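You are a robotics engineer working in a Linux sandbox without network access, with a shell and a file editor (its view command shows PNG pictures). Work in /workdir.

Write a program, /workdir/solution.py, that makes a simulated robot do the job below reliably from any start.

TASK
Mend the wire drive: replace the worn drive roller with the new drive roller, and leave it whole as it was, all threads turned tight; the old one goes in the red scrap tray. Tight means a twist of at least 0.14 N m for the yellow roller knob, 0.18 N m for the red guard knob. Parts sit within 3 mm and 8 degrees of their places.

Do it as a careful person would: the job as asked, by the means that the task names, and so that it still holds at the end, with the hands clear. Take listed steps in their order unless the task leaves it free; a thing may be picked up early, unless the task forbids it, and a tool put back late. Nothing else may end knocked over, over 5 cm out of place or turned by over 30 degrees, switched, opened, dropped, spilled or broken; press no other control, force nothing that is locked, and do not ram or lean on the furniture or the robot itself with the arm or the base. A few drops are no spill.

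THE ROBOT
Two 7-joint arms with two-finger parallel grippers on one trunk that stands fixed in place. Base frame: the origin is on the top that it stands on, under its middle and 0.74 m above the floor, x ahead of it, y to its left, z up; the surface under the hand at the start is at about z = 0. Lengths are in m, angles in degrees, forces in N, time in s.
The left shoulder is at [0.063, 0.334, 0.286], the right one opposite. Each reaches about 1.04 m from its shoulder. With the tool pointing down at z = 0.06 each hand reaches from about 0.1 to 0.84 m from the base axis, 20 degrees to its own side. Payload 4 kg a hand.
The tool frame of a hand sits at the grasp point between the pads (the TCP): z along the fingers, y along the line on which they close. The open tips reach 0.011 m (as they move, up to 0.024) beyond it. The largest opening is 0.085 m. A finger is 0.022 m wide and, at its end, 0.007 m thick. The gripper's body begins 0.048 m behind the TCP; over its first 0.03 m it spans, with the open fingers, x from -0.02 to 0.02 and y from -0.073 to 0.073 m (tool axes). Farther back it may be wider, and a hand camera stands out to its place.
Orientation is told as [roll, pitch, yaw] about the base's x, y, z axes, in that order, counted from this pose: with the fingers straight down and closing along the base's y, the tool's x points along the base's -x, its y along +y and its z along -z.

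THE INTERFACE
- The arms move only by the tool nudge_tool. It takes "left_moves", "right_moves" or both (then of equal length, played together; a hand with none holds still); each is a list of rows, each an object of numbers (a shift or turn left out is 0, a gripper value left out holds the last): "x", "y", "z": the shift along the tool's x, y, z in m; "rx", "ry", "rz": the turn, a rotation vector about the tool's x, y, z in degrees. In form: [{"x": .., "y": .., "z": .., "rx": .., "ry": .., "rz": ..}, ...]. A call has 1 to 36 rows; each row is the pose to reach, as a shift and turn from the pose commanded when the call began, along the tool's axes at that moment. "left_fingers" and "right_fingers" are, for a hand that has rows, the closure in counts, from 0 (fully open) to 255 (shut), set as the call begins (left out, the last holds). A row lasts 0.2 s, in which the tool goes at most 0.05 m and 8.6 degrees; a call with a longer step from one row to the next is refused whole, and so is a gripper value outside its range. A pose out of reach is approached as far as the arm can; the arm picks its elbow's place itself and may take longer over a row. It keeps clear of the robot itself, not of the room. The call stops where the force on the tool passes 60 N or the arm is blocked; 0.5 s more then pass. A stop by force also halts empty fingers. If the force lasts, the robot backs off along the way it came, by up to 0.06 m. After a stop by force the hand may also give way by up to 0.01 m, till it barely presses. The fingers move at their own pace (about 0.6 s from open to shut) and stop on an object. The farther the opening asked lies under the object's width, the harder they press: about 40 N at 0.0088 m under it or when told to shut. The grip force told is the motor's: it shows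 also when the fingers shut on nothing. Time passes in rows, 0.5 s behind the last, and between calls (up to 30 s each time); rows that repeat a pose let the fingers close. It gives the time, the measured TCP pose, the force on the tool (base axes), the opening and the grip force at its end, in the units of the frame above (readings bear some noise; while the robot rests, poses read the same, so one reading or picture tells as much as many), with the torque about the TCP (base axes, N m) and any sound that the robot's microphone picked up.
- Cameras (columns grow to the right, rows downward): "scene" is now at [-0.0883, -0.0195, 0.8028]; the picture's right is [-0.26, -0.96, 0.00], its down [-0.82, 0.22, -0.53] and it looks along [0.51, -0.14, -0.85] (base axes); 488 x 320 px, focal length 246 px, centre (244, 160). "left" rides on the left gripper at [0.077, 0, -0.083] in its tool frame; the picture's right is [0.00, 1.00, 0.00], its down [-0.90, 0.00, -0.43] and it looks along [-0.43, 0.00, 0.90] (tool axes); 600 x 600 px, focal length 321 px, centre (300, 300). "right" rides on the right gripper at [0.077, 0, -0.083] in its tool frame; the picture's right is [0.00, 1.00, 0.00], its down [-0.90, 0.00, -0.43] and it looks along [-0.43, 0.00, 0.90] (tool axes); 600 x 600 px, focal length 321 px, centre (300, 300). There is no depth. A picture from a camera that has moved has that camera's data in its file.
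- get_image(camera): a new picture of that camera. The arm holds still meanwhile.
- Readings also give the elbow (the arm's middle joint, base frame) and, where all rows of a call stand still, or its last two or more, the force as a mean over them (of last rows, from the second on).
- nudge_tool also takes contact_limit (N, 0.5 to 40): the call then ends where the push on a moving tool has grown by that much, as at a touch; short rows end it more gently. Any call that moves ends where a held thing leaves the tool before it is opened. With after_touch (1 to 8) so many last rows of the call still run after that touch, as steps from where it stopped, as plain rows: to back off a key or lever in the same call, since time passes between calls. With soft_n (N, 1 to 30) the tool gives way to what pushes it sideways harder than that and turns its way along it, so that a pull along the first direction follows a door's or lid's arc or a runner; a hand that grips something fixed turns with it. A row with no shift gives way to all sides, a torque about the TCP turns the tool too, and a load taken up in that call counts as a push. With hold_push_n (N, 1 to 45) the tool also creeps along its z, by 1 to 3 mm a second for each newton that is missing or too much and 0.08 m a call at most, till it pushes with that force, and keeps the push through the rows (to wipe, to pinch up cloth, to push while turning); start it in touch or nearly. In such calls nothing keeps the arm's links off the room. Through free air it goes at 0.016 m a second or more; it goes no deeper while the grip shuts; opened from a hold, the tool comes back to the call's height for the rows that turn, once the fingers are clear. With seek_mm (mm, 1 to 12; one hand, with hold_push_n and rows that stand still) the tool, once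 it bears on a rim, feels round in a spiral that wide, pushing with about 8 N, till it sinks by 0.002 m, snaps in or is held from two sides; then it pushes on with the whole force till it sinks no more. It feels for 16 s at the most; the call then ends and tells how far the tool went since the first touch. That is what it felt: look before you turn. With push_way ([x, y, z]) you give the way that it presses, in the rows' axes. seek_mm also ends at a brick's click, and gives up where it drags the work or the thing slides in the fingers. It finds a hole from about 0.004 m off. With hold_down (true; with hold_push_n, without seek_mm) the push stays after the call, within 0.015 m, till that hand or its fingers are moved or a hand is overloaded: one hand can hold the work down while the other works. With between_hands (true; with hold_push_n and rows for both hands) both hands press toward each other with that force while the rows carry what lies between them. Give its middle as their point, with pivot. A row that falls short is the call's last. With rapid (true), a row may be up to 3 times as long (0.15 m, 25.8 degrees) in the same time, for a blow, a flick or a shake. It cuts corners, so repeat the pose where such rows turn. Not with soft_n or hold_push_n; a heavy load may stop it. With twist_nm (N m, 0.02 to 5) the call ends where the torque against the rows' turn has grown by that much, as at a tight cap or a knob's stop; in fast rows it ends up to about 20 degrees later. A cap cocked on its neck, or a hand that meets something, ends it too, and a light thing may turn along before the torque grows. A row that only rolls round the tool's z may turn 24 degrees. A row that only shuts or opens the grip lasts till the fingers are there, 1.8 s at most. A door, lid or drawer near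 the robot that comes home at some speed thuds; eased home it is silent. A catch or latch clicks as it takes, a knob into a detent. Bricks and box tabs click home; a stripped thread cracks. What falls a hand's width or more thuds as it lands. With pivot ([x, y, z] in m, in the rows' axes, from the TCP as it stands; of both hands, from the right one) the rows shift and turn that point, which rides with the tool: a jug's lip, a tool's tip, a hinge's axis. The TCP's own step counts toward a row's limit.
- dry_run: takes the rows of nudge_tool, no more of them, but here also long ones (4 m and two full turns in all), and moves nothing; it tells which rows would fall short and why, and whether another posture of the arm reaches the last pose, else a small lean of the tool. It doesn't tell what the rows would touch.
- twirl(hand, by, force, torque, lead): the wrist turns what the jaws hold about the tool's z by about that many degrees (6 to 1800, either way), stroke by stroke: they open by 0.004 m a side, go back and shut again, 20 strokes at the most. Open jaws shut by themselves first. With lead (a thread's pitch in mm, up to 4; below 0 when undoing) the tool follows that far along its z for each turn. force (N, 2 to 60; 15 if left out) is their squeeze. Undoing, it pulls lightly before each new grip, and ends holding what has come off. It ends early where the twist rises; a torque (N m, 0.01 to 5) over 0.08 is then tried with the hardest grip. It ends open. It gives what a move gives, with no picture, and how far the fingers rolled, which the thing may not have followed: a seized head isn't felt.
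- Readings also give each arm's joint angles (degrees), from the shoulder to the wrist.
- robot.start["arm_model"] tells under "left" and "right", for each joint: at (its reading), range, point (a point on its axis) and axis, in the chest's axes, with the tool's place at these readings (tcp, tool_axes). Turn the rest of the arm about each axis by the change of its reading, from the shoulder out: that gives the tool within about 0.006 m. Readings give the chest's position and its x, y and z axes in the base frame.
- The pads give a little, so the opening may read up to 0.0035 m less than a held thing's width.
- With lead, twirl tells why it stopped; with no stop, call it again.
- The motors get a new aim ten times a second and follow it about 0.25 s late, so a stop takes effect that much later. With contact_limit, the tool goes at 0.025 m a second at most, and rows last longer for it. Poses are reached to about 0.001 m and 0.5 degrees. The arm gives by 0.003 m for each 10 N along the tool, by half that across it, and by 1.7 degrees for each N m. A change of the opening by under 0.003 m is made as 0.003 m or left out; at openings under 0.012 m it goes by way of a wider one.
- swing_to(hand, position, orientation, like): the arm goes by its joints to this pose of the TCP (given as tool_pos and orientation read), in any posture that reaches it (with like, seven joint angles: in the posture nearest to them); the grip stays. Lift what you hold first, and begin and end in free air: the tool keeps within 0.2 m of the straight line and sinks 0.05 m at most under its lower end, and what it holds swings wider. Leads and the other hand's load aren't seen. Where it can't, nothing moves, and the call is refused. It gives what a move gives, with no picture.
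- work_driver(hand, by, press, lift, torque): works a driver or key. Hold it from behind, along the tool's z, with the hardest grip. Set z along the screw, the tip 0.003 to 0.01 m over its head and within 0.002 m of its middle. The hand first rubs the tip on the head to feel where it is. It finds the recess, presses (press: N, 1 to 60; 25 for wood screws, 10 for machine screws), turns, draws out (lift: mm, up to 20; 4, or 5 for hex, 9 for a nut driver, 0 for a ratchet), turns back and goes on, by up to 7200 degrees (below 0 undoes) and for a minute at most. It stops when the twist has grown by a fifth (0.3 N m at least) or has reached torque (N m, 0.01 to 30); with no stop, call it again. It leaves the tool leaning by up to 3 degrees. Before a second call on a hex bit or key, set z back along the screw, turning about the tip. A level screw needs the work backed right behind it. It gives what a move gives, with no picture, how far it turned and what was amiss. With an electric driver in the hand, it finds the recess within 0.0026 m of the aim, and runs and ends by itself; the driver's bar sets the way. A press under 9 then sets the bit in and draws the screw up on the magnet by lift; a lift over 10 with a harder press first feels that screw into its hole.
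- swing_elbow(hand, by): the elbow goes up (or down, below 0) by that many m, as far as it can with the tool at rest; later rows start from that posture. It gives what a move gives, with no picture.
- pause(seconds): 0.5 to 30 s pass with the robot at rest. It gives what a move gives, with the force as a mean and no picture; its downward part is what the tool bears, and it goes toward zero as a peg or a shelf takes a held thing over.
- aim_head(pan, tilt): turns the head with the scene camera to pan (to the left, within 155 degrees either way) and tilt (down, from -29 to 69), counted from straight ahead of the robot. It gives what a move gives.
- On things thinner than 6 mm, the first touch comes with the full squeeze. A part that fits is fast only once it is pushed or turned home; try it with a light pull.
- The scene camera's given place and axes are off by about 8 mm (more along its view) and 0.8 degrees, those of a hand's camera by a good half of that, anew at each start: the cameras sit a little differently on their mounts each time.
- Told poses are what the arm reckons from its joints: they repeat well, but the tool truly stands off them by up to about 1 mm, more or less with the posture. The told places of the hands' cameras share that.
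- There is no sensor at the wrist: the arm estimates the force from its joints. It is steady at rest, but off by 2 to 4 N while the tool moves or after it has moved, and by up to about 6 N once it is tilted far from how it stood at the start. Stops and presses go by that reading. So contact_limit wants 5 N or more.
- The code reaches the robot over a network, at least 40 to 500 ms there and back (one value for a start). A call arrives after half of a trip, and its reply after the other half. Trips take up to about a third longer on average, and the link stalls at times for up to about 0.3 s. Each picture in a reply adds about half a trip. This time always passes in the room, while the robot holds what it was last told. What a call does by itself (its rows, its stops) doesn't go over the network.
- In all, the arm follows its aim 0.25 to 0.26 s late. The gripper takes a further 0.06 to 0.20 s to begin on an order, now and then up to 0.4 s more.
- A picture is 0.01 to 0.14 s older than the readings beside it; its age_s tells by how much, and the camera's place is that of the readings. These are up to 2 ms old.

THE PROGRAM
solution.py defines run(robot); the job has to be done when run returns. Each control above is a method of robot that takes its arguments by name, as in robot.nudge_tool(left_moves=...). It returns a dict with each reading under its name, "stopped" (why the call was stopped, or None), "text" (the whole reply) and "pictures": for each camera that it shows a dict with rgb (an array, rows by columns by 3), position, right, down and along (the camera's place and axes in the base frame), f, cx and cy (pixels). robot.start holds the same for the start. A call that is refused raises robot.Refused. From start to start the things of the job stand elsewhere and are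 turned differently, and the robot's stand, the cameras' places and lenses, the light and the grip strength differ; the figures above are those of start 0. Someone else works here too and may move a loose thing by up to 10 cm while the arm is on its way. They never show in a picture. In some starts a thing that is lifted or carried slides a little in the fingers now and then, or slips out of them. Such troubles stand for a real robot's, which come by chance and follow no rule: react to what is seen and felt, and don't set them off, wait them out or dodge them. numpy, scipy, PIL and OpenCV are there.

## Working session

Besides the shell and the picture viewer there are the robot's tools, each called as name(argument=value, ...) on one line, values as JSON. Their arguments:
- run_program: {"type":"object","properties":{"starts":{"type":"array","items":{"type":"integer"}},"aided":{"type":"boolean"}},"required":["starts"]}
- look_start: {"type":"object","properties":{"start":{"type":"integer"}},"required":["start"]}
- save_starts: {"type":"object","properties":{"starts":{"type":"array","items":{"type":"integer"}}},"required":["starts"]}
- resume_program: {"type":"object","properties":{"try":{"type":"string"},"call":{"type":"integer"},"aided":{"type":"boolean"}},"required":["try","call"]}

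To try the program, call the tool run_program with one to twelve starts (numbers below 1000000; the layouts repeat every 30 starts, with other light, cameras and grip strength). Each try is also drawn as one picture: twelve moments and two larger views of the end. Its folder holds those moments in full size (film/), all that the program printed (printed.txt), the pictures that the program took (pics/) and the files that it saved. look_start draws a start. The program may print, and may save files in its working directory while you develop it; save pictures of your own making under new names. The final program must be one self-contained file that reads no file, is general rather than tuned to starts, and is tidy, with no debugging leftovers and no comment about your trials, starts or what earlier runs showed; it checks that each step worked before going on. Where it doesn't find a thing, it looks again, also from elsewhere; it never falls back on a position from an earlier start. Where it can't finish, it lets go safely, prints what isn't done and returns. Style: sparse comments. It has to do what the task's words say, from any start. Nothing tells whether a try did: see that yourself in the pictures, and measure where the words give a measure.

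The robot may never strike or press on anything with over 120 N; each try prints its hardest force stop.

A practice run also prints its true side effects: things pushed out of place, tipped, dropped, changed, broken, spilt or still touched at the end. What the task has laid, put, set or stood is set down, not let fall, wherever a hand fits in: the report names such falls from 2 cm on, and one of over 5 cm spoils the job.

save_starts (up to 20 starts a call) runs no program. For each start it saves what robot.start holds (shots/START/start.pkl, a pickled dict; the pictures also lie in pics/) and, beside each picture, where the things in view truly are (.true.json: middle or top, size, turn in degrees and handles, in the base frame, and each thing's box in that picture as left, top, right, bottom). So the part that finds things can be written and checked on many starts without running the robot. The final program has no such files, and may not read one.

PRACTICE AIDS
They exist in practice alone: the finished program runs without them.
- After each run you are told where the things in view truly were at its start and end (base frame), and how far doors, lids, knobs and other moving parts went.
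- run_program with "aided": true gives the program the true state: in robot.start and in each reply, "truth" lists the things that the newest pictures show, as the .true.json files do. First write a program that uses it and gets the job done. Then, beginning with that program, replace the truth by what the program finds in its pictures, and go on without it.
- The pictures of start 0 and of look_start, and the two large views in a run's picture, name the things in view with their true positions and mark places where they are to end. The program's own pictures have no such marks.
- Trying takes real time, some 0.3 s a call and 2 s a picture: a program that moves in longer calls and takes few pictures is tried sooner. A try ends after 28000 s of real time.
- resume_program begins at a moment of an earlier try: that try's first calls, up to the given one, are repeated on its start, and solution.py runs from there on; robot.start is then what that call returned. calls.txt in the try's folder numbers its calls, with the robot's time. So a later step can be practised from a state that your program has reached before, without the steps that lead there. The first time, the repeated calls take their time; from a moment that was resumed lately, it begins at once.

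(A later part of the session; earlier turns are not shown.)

```bash
cd /workdir && ls && wc -l src/*.py && cat build.py
```

```text
build.py
cal0.pkl
climbs.py
dev.py
holds.py
kin.py
layouts.txt
lg.sh
lib0.py
lib1.py
margins.py
mont.py
mounts.pkl
mounts2.pkl
parks.py
pics
runs
shots
slips.py
solution.py
src
src_v015
src_v033
start0
t1.py
t10.py
t11.py
t12.py
t13.py
t14.py
t15.py
t16.py
t17.py
t2.py
t3.py
t4.py
t5.py
t6.py
t7.py
t8.py
t9.py
troubles.py
v0.py
view
x_drag.py
x_drop.py
x_flip.py
x_seat.py
x_stress.py
x_tight.py
x_tight2.py
  471 src/10_vision.py
  117 src/20_arm.py
  640 src/30_job.py
   46 src/90_debug.py
 1274 total
import glob, sys
final = 'final' in sys.argv
out = ''
for f in sorted(glob.glob('/workdir/src/*.py')):
    if final and 'debug' in f: continue
    for l in open(f):
        if final and l.rstrip().endswith('#D'): continue
        out += l
for extra in sys.argv[1:]:
    if extra.endswith('.py'): out += '\n\n' + open(extra).read()
open('/workdir/solution.py', 'w').write(out)
compile(out, 'solution.py', 'exec'); print(len(out.split('\n')), 'lines')
```

```bash
cd /workdir && cat src/10_vision.py
```

```text
"""Replaces the wire drive's worn roller, with the right arm and the camera on its hand."""
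from contextlib import suppress
from itertools import chain, product
from operator import itemgetter

import cv2
import numpy as np
from scipy.ndimage import distance_transform_edt, gaussian_filter1d, maximum_filter, uniform_filter1d
from scipy.spatial.transform import Rotation

ORIGIN, UP = np.zeros(3), np.array([0.0, 0.0, 1.0])
DOWN = np.diag([-1.0, 1.0, -1.0])
MM, DEG = 0.001, np.pi / 180


def turn(vector):
    return Rotation.from_rotvec(vector).as_matrix()


def about_z(degrees):
    return turn(UP * degrees * DEG)


def slant(axis, most):
    """The turn that leans the vertical toward an axis, by so many degrees at most."""
    way = np.cross(UP, axis * np.sign(axis[2]))
    return turn(unit(way) * min(np.arccos(min(abs(axis[2]), 1)), most * DEG))


def wrap(angle, period=360.0):
    return (angle + period / 2) % period - period / 2


def unit(vectors):
    return vectors / np.maximum(np.linalg.norm(vectors, axis=-1, keepdims=True), 1e-12)


def apart(a, b):
    return np.linalg.norm((np.asarray(a) - b)[..., :2], axis=-1)


class Pose:
    def __init__(self, p, R=None):
        self.p = np.array(p, float)
        self.R = np.eye(3) if R is None else R

    def __matmul__(self, other):
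        return Pose(self.apply(other.p), self.R @ other.R)

    def apply(self, points):
        return np.asarray(points) @ self.R.T + self.p

    def inverse(self):
        return Pose(-self.R.T @ self.p, self.R.T)

    def shifted(self, by):
        return Pose(self.p + by, self.R)

    def at_height(self, z):
        return Pose([self.p[0], self.p[1], z], self.R)

    def varied(self, by, axes=np.eye(3)):
        return Pose(self.p + axes @ by[:3], turn(axes @ by[3:]) @ self.R)

    @property
    def yaw(self):
        return np.arctan2(self.R[1, 0] - self.R[0, 1], self.R[0, 0] + self.R[1, 1]) / DEG

    @property
    def tilt(self):
        return np.arccos(np.clip(self.R[2, 2], -1, 1)) / DEG


class Camera:
    """What has been learnt about the hand camera: the error of its mount and its colour cast."""

    def __init__(self, picture):
        self.mount = np.zeros(6)
        self.gain = 170 / np.median(picture["rgb"][:200].reshape(-1, 3), axis=0).astype(np.float32)


class View:
    """One picture of the hand camera."""
    FINGER_ROW = 335

    def __init__(self, picture, camera):
        self.rgb, self.tool = picture["rgb"] * camera.gain, None
        self.f = picture["f"]
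        self.centre = np.array([picture["cx"], picture["cy"]]) - 0.5
        axes = np.array([picture["right"], picture["down"], picture["along"]]).T
        self.told = Pose(picture["position"], Rotation.from_matrix(axes).as_matrix())
        self.correct(camera.mount)

    def correct(self, mount):
        self.eye = self.told.varied(mount, self.told.R)

    def project(self, points):
        q = (points - self.eye.p) @ self.eye.R
        return self.f * q[..., :2] / np.maximum(q[..., 2:], 1e-3) + self.centre

    def on_level(self, pixel, z):
        ray = self.eye.R @ np.append((np.asarray(pixel) - self.centre) / self.f, 1.0)
        return self.eye.p + ray * (z - self.eye.p[2]) / min(ray[2], -1e-3)

    def scale(self, point):
        return self.f / max((point - self.eye.p) @ self.eye.R[:, 2], 1e-3)

    def inside(self, pixels):
        return ((pixels > 3) & (pixels < np.array(self.rgb.shape[1::-1]) - 4)).all(-1)

    def sample(self, pixels):
        pixels = np.clip(pixels, -1e4, 1e4).astype(np.float32)
        return cv2.remap(self.rgb, pixels[..., 0], pixels[..., 1], cv2.INTER_LINEAR,
                         borderMode=cv2.BORDER_REPLICATE)

    def plan(self, points):
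        """The colours at a grid of points, and where they are in view and clear of the fingers."""
        pixels = self.project(points)
        return self.sample(pixels), self.inside(pixels) & (pixels[..., 1] < self.FINGER_ROW)


def grid(middle, half, pitch, z):
    steps = np.arange(-round(half / pitch), round(half / pitch) + 1) * pitch
    return np.stack(np.meshgrid(middle[0] + steps, middle[1] + steps, [z], indexing="ij"), -1)[:, :, 0]


def correlate(image, stencil):
    stencil = (stencil / stencil.sum()).astype(np.float32)
    return cv2.filter2D(image.astype(np.float32), -1, stencil, borderType=cv2.BORDER_CONSTANT)


def peaks(score, least, count):
    found = np.argwhere((score == maximum_filter(score, 15)) & (score > least))
    return sorted(map(tuple, found), key=lambda at: -score[at])[:count]


def circle(count):
    angles = (np.arange(count) + 0.5) * 2 * np.pi / count
    return np.stack([np.cos(angles), np.sin(angles), 0 * angles], -1)


def image_normals(view, pose, points, tangents, outwards):
    at = view.project(pose.apply(points))
    along = view.project(pose.apply(points + 1e-4 * tangents)) - at
    normals = unit(along[:, ::-1] * [-1, 1])
    out = view.project(pose.apply(points + 1e-4 * outwards)) - at
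    return normals * np.where((normals * out).sum(1) < 0, -1, 1)[:, None]


def silhouette(view, pose, rings, spokes):
    """The outline of a round body that is given by rings of radius and height."""
    points = np.array([spokes * radius + UP * z for radius, z in rings])
    normals = image_normals(view, pose, points[0], np.cross(UP, spokes), spokes)
    outermost = (view.project(pose.apply(points)) * normals).sum(-1).argmax(0)
    return points[outermost, np.arange(len(spokes))], normals


def redness(c):
    return c[..., 0] - np.maximum(c[..., 1], c[..., 2]) - 1.5 * np.maximum(c[..., 1] - c[..., 2], 0)


def yellowness(c):
    return np.minimum(c[..., 0], c[..., 1]) - c[..., 2] - np.maximum(0.7 * c[..., 0] - c[..., 1], 0)


def orangeness(c):
    return np.minimum(c[..., 0] - c[..., 1], 2 * (c[..., 1] - c[..., 2]))


def share(channel, colours):
    return channel(colours) / (colours.max(-1) + 20)


class Shape:
    """A part's outline. Its origin is the middle of its underside."""
    channel = tint = None  # the colour that marks its edges; the colour that it is found by
    roughness, trust = 0.15 * MM, 1.0
    sure = 0.62  # the match from which it is taken to be there

    def edges(self, view, pose, reach):
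        """The outline's points, with the nearest edge in the picture within reach of each."""
        points, normals = self.outline(view, pose)
        pixels = view.project(pose.apply(points))
        reach = max(reach * view.scale(pose.p), 1.5)
        steps = np.arange(-reach - 2, reach + 2.01, 0.25)
        colours = view.sample(pixels[:, None] + normals[:, None] * steps[None, :, None])
        if self.channel:
            strength = self.channel(colours) * 250 / (colours.max(-1) + 100)
            slope = -4 * gaussian_filter1d(strength, 3, axis=1, order=1)
        else:
            slope = 2.3 * np.linalg.norm(gaussian_filter1d(colours, 3, axis=1, order=1), axis=-1)
        slope, steps = slope[:, 7:-7], steps[7:-7]
        inner = slope[:, 1:-1]
        crest = (inner >= slope[:, :-2]) & (inner >= slope[:, 2:]) & (inner > 3)
        rank = crest * np.sqrt(np.abs(inner)) * (1 - 0.4 * (steps[1:-1] / reach) ** 2)
        row, k = np.arange(len(points)), rank.argmax(1) + 1
        a, b, c = slope[row, k - 1], slope[row, k], slope[row, k + 1]
        offsets = steps[k] + 0.25 * np.clip(0.5 * (a - c) / np.minimum(a - 2 * b + c, -1e-6), -1, 1)
        found = (rank.max(1) > 0) & view.inside(pixels)
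        weights = found / np.hypot(0.4, self.roughness * view.scale(pose.p))
        return points, normals * weights[:, None], pixels + normals * offsets[:, None]

    def fit(self, views, pose, slack, reach=3 * MM, axes=np.eye(3)):
        """The pose that suits the views, within the slack of each shift and turn."""
        change = np.zeros(6)
        for within in (reach, reach / 2, 1 * MM, 0.8 * MM):
            edges = [self.edges(view, pose.varied(change, axes), within) for view in views]
            change = solve(lambda x: np.concatenate([self.trust * misses(view, pose.varied(x, axes), found)
                                                     for view, found in zip(views, edges)]), change, slack)
        return pose.varied(change, axes)

    def settle(self, views, pose, *limits):
        """A fit from a rough pose."""
        return self.fit(views, pose, *limits)

    def match(self, view, pose):
        """How much of the outline, from 0 to 1, the picture shows at this pose."""
        edges = self.edges(view, pose, 1.5 * MM)
        return np.mean(edges[1].any(1) / (1 + (misses(view, pose, edges) / 2) ** 4))

    def best(self, view, poses):
        return max(((self.match(view, pose), pose) for pose in poses), key=itemgetter(0))


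def misses(view, pose, edges):
    points, normals, targets = edges
    return ((view.project(pose.apply(points)) - targets) * normals).sum(1)


def solve(residuals, x, slack):
    """Robust least squares that keeps each unknown near zero by its slack."""
    slack = np.maximum(slack, 1e-7)
    for _ in range(3):
        r = residuals(x)
        J = np.stack([(residuals(x + step) - r) / 0.01 for step in 0.01 * np.diag(slack)], 1)
        weights = 0.25 / (1 + (r / 1.5) ** 2)
        x = x - slack * np.linalg.solve(J.T @ (weights[:, None] * J) + np.eye(len(x)),
                                        J.T @ (weights * r) + x / slack)
    return x


class Knob(Shape):
    RINGS = [(0.0131, 0.015), (0.0131, 0.005), (0.0126, 0.0168)]
    SPOKES = circle(84)
    BODY = np.vstack([circle(10) * 0.012 + UP * z for z in (0.006, 0.016)])
    roughness, sure = 0.35 * MM, 0.75

    def __init__(self, channel):
        self.channel = self.tint = channel

    def outline(self, view, pose):
        return silhouette(view, pose, self.RINGS, self.SPOKES)

    def candidates(self, view, near, radius):
        mask = (share(self.channel, view.rgb) > 0.3).astype(np.uint8)
        mask = cv2.drawContours(mask, cv2.findContours(mask, cv2.RETR_EXTERNAL, cv2.CHAIN_APPROX_SIMPLE)[0], -1, 1, -1)
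        mask = cv2.morphologyEx(mask, cv2.MORPH_OPEN, np.ones((5, 5), np.uint8))
        _, _, stats, centres = cv2.connectedComponentsWithStats(mask)
        for area, centre in zip(stats[1:, cv2.CC_STAT_AREA], centres[1:]):
            point = view.on_level(centre, near[2] + 0.011)
            size = area / (np.pi * (0.014 * view.scale(point)) ** 2)
            if 0.4 < size < 2 and apart(point, near) < radius:
                yield Pose(point).at_height(near[2])


class Guard(Shape):
    """The guard's two orange rails, along y."""
    INNER, OUTER, LENGTH, BOTTOM, TOP = 0.0241, 0.0270, 0.0679, 0.0005, 0.008
    BODY = np.array([[x, y, 0.004] for x in (-0.0255, 0.0255) for y in np.linspace(-0.066, 0.066, 12)])
    channel = tint = staticmethod(orangeness)

    def outline(self, view, pose):
        half = np.array([self.OUTER - self.INNER, 2 * self.LENGTH, self.TOP - self.BOTTOM]) / 2
        eye, axes = pose.inverse().apply(view.eye.p), np.eye(3)
        points, tangents, outwards = [], [], []
        for side in (-1, 1):
            middle = np.array([side * (self.INNER + self.OUTER), 0, self.TOP + self.BOTTOM]) / 2
            for k, count in enumerate((5, 24, 6)):
                i, j = (k + 1) % 3, (k + 2) % 3
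                for a, b in ((1, 1), (1, -1), (-1, 1), (-1, -1)):
                    edge = middle + a * half[i] * axes[i] + b * half[j] * axes[j]
                    if (a * (eye - edge)[i] > 0) != (b * (eye - edge)[j] > 0):
                        spread = np.linspace(-1, 1, count) * (0.95 if k == 1 else 0.5) * half[k]
                        points += [edge + s * axes[k] for s in spread]
                        tangents += [axes[k]] * count
                        outwards += [a * axes[i] + b * axes[j]] * count
        points = np.array(points)
        return points, image_normals(view, pose, points, np.array(tangents), np.array(outwards))

    def candidates(self, view, near, radius):
        points = grid(near, radius + 0.08, 2 * MM, near[2] + 0.004)
        colours = view.plan(points)[0]
        orange = np.clip(share(orangeness, colours) * 5, 0, 1) * view.inside(view.project(points))
        best, yaws = [], np.arange(-90, 90, 3)
        for yaw in yaws:
            x, y, _ = np.moveaxis(np.abs(grid((0, 0), 0.078, 2 * MM, 0) @ about_z(yaw)), -1, 0)
            along = y < self.LENGTH
            best.append(correlate(orange, along & (np.abs(x - 0.0255) < 0.002))
                        - correlate(orange, along & (np.abs(np.abs(x - 0.0255) - 0.009) < 0.002)))
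        for at in peaks(np.max(best, 0), 0.3, 2):
            yield Pose(points[at], about_z(yaws[np.array(best)[:, at[0], at[1]].argmax()])).at_height(near[2])


class Roller(Shape):
    """A roller's outline and the square hole in its upper face."""
    HOLE, TOP = 0.00535, 0.012
    RINGS = [(0.0195, TOP), (0.0198, 0.0008)]
    SPOKES = circle(56)
    SIDES = np.repeat([[1.0, 0, 0], [0, 1, 0], [-1, 0, 0], [0, -1, 0]], 10, axis=0)
    SQUARE = SIDES + np.tile(np.linspace(-0.75, 0.75, 10), 4)[:, None] * np.cross(UP, SIDES)
    BODY = np.vstack([circle(12) * 0.019 + UP * z for z in (0.001, 0.011)])
    trust = np.repeat([1, 2], [len(SPOKES), len(SIDES)])

    def __init__(self, worn):
        self.worn, self.tint = worn, orangeness if worn else None

    def outline(self, view, pose):
        rim, normals = silhouette(view, pose, self.RINGS, self.SPOKES)
        hole = self.SQUARE * self.HOLE + UP * self.TOP
        inward = image_normals(view, pose, hole, np.cross(UP, self.SIDES), self.SIDES)
        return np.vstack([rim, hole]), np.vstack([normals, inward])

    def settle(self, views, pose, *limits):
        pose = self.fit(views, self.squared(views[0], pose), *limits)
        return self.fit(views, self.squared(views[0], pose), *limits)

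    def squared(self, view, pose):
        """The pose turned about its axis so that its hole lies as in the picture."""
        def contrast(turned):
            bands = np.array([self.SQUARE * (self.HOLE + d) + UP * self.TOP for d in (-0.8 * MM, 0.8 * MM)])
            within, without = view.sample(view.project(turned.apply(bands)))
            return np.sqrt(np.linalg.norm(within - without, axis=-1)).sum()
        return max((pose @ Pose(ORIGIN, about_z(yaw)) for yaw in range(-45, 45, 3)), key=contrast)

    def candidates(self, view, near, radius):
        points = grid(near, radius + 0.02, MM, near[2] + self.TOP)
        colours = view.plan(points)[0]
        seen = view.inside(view.project(points))
        r = apart(grid((0, 0), 0.018, MM, 0), ORIGIN)
        hole, face = r < 0.0045, (r > 0.009) & (r < 0.017)
        grey = np.log(colours.mean(-1) + 10)
        level = correlate(grey, face)
        spread = np.sqrt(np.maximum(correlate(grey ** 2, face) - level ** 2, 0))
        brown = correlate((colours[..., 0] - colours[..., 2]) / (colours.max(-1) + 20), face)
        suits = (brown > 0.2) if self.worn else (np.abs(brown) < 0.2)
        score = (level - correlate(grey, hole) - 2 * spread) * suits * (correlate(seen, face) > 0.99)
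        for at in peaks(score, 0.05, 5):
            yield Pose(points[at]).at_height(near[2])


RED, YELLOW, GUARD = Knob(redness), Knob(yellowness), Guard()
WORN, NEW = Roller(worn=True), Roller(worn=False)
LYING = np.array([5 * MM, 5 * MM, 0, 0, 0, 5 * DEG])


def sightings(shape, view, near, radius):
    """The likely poses of a part that lies at the height of the point near, the best first."""
    poses = [shape.settle([view], pose, LYING) for pose in shape.candidates(view, near, radius)]
    rated = sorted(((shape.match(view, pose), pose) for pose in poses), key=itemgetter(0), reverse=True)
    return [(match, pose) for match, pose in rated if match > 0.3]


def spot(shape, view, near, radius):
    seen = sightings(shape, view, near, radius)
    log("spot", "the", type(shape).__name__, [(round(m, 2), p.p, p.yaw) for m, p in seen])  #D
    return next((pose for match, pose in seen if match > shape.sure + 0.05), None)


def hunt(shape, views, near):
    """Rough poses, in any attitude, at which a part stays within its colour in all the views."""
    gaps = [distance_transform_edt(share(shape.tint, view.rgb) < 0.17) / view.scale(near.p) for view in views]
    random, swarms, size = np.random.default_rng(0), 12, 400
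    spread = np.array([0.05, 0.05, 0.04, 0.4, 0.4, 0.6])
    x = np.r_[near.p[:2], 0.06, 0, 0, 0] + spread * (random.normal(size=(swarms, 1, 6)) * 0.7
                                                      + random.normal(size=(swarms, size, 6)))
    for scatter in np.geomspace(0.5, 0.008, 30):
        turns = turn(x[..., 3:].reshape(-1, 3)).reshape(swarms, size, 3, 3) @ near.R
        points = shape.BODY @ turns.swapaxes(-1, -2) + x[..., None, :3]
        cost = 3 * np.maximum(-points[..., 2].min(-1), 0)
        for view, gap in zip(views, gaps):
            pixels = np.clip(np.round(view.project(points)).astype(int), 0, np.array(gap.shape[::-1]) - 1)
            cost += np.minimum(gap[pixels[..., 1], pixels[..., 0]], 0.004 + 0.1 * scatter).mean(-1)
        best = np.take_along_axis(x, cost.argsort(1)[:, :size // 10, None], 1)
        x = np.tile(best, (1, 10, 1))
        x[:, size // 10:] += scatter * spread * random.normal(size=(swarms, size - size // 10, 6))
    return [Pose(found[:3], turn(found[3:]) @ near.R) for found in best[:, :10].mean(1)]


def resting_pose(shape, views, near, seat):
    """The pose of a part near a place, in any attitude, or None."""
    def rating(pose):
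        return np.mean(sorted(shape.match(view, pose) for view in views)[-2:])

    guesses = [seat, *(hunt(shape, views, near) if shape.tint else [])]
    guesses += [pose for view in views for z in (0, 0.08)
                for _, pose in sightings(shape, view, near.at_height(z).p, 0.13)[:2]]
    poses = [shape.settle(views, guess, np.repeat([10 * MM, 15 * DEG], 3), 4 * MM) for guess in guesses]
    log("resting", [(round(rating(p), 2), p.p * 1e3, round(p.yaw), round(p.tilt)) for p in sorted(poses, key=rating)[::-1][:3]])  #D
    return max((pose for pose in poses if rating(pose) > shape.sure), key=rating, default=None)


# The drive, in its own frame: z along the roller's shaft, y toward the threaded post.
SEATS = {RED: Pose([0, 0.055, 0.114]), GUARD: Pose([0, 0, 0.102]), YELLOW: Pose([0, 0, 0.088]),
         WORN: Pose([0, 0, 0.076]), NEW: Pose([0, 0, 0.076])}


def find_drive(view):
    """The drive's frame, from a red and a yellow knob that stand as on the guard."""
    def seen(shape, near, radius):
        return [pose for match, pose in sightings(shape, view, near + UP * SEATS[shape].p[2], radius) if match > 0.5]

    for red in seen(RED, view.eye.p * [1, 1, 0], 0.4):
        for yellow in seen(YELLOW, red.at_height(0).p, 0.07):
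            way = red.p - yellow.p
            if abs(apart(red.p, yellow.p) - SEATS[RED].p[1]) < 0.008:
                drive = Pose(yellow.p, about_z(np.arctan2(-way[0], way[1]) / DEG)).at_height(0)
                if any(abs(wrap(guard.yaw - drive.yaw, 180)) < 10 for guard in seen(GUARD, drive.p, 0.02)):
                    return drive
    return None


def calibrate(camera, views, drive):
    """Finds the camera's mount and the drive's frame together, from views of the closed drive."""
    slack = np.array([6 * MM] * 3 + [1 * DEG] * 3 + [10 * MM] * 2 + [5 * DEG] + [0.5 * MM] * 2 + [0.5 * DEG])

    def arranged(x):
        for view in views:
            view.correct(x[:6])
        frame = drive.varied(np.r_[x[6:8], 0, 0, 0, x[8]])
        poses = {shape: frame @ SEATS[shape] for shape in (RED, YELLOW, GUARD)}
        poses[GUARD] = poses[GUARD].varied(np.r_[x[9:11], 0, 0, 0, x[11]])
        return frame, poses

    def blob_misses(x):
        poses = arranged(x)[1]
        return np.concatenate([view.project(poses[shape].p + 0.011 * UP) - pixel for view, shape, pixel in blobs])

    def edge_misses(x):
        poses = arranged(x)[1]
        return np.concatenate([misses(view, poses[shape], found) for view, shape, found in edges])

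    x = np.zeros(len(slack))
    blobs = [(view, shape, view.project(pose.p + 0.011 * UP)) for view in views for shape in (RED, YELLOW)
             for pose in shape.candidates(view, (drive @ SEATS[shape]).p, 0.025)]
    if len(blobs) < len(views):
        return None
    for blur in (10, 3, 1):
        x = solve(lambda x: blob_misses(x) / blur, x, slack)
    for reach in (2.5 * MM, 1.5 * MM, 1 * MM, 0.8 * MM):
        edges = [(view, shape, shape.edges(view, pose, reach))
                 for shape, pose in arranged(x)[1].items() for view in views]
        x = solve(edge_misses, x, slack)
    frame, poses = arranged(x)
    if np.median([shape.match(view, poses[shape]) for view, shape, _ in edges]) < 0.6:
        return None
    camera.mount = x[:6]
    return frame


def find_tray(view):
    """The red tray's place on the table."""
    points = grid(view.eye.p, 0.4, 2 * MM, 0.03)
    colours, seen = view.plan(points)
    red = (share(redness, colours) > 0.25) & seen
    outlines, _ = cv2.findContours(red.astype(np.uint8), cv2.RETR_EXTERNAL, cv2.CHAIN_APPROX_SIMPLE)
    for outline in outlines:
        (column, row), sides, angle = cv2.minAreaRect(outline)
        short, long = np.sort(sides) * 2 * MM
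        if 0.09 < short < 0.13 and 0.11 < long < 0.15 and cv2.contourArea(outline) > 0.75 * np.prod(sides):
            return Pose(points[round(row), round(column)], about_z(-angle)).at_height(0)
    return None
```

```bash
cd /workdir && cat src/20_arm.py
```

```text
class Failure(Exception):
    """A step did not work."""


def first(findings, complaint):
    for finding in findings:
        if finding:
            return finding
    raise Failure(complaint)


def tool_pose(point, yaw, lean=0.0):
    return Pose(point, about_z(yaw) @ turn([0, lean * DEG, 0]) @ DOWN)


def heading(tool, mirror=1):
    """The tool's yaw, counted within the range of the right wrist, or mirrored, of the left."""
    return wrap(Pose(tool.p, tool.R @ DOWN).yaw + 141 * mirror) - 141 * mirror


class Arm:
    def __init__(self, robot, side):
        self.robot, self.side, self.mirror = robot, side, 1 if side == "right" else -1
        self.lens, self.bias = None, np.zeros(3)
        self.take(robot.start)

    def __getitem__(self, reading):
        return self.reply[f"{self.side}_{reading}"]

    def agree_with(self, views):
        """Finds the camera's told place on the tool, and the steady error of the tool's own readings."""
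        terms = np.vstack([np.hstack([view.tool.R, np.eye(3)[:, :2]]) for view in views])
        x = np.linalg.lstsq(terms, np.concatenate([view.told.p - view.tool.p for view in views]), rcond=None)[0]
        log("agree", x * 1e3)  #D
        turns = Rotation.from_matrix([view.tool.R.T @ view.told.R for view in views])
        self.lens, self.bias = Pose(x[:3], turns.mean().as_matrix()), np.append(x[3:], 0)
        self.pose, self.aim = self.pose.shifted(self.bias), self.aim.shifted(self.bias)

    def take(self, reply, aim=None):
        """Notes a reply. Rows count from the commanded pose, from which friction keeps the tool a little off."""
        self.reply, self.stopped = reply, reply.get("stopped")
        turned = Rotation.from_euler("xyz", self["orientation"], degrees=True).as_matrix()
        self.aim = self.pose = Pose(self["tool_pos"] + self.bias, turned @ DOWN)
        if aim and not self.stopped and np.linalg.norm(aim.p - self.pose.p) < 2.5 * MM:
            off = Rotation.from_matrix(self.pose.R @ aim.R.T).as_rotvec()
            self.aim = aim.varied(0.4 * np.r_[self.pose.p - aim.p, off])
        note_reply(self)  #D

    def path(self, goals, step, swing):
        poses, start = [], self.aim
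        wound = self.mirror * (self["joint angles"][6] - 135)
        wound += wrap(heading(start) - wound)
        for goal in goals:
            spin = wrap(heading(goal) - wound)
            if abs(spin) > 15:
                spin = heading(goal, self.mirror) - wound
            wound += spin
            rest = Rotation.from_matrix(about_z(-spin) @ goal.R @ start.R.T).as_rotvec()
            count = int(max(np.linalg.norm(goal.p - start.p) / step, (abs(spin) + np.linalg.norm(rest) / DEG) / swing)) + 1
            poses += [Pose(start.p + s * (goal.p - start.p), about_z(s * spin) @ turn(s * rest) @ start.R)
                      for s in np.arange(1, count + 1) / count]
            start = goal
        return poses

    def rows(self, poses):
        rows, last = [], np.zeros(3)
        for pose in poses:
            step = self.aim.inverse() @ pose
            short = Rotation.from_matrix(step.R).as_rotvec(degrees=True)
            last = min(short, short - 360 * unit(short), key=lambda way: np.linalg.norm(way - last))
            rows.append(dict(zip(("x", "y", "z", "rx", "ry", "rz"), np.r_[step.p, last].tolist())))
        return rows

    def play(self, poses, **options):
        options[f"{self.side}_moves"] = self.rows(poses)
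        self.take(self.robot.nudge_tool(**options), poses[-1])

    def move(self, *goals, step=0.03, **options):
        """Goes through the poses; tells whether it got to the last one."""
        poses = self.path(goals, step, 8.0) + [goals[-1]]
        for begin in range(0, len(poses), 20):
            stretch = poses[begin:begin + 20]
            self.play(stretch, **options)
            if self.stopped or np.linalg.norm(self.pose.p - stretch[-1].p) > 4 * MM:
                return False
        return True

    def retire(self):
        """Draws the hand up and back toward the trunk."""
        x, y, _ = self.aim.p
        self.move(Pose([min(x, 0.38), y, 0.4], self.aim.R))

    def reaches(self, *goals):
        try:
            reply = self.robot.dry_run(**{f"{self.side}_moves": self.rows(self.path(goals, 0.1, 25.0))})
        except self.robot.Refused:
            return False
        log("dry", goals[-1].p, heading(goals[-1]), reply["text"][:200])  #D
        return "fall short" not in reply["text"]

    def open(self, width):
        self.play([self.aim], **{f"{self.side}_fingers": int(np.clip(255 * (1 - width / 0.0853), 0, 255))})

    def shut(self):
        self.open(0.0)

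    def twirl(self, **options):
        self.take(self.robot.twirl(hand=self.side, **options))
        return self.stopped or ""

    def swing(self, point):
        """Goes to a point, fingers down, with the elbow up and the wrist unwound."""
        with suppress(self.robot.Refused):
            self.take(self.robot.swing_to(hand=self.side, position=list(map(float, point)), orientation=[0, 0, 0],
                                          like=[39, 15, 0, 100, 0, 60, 141]))
```

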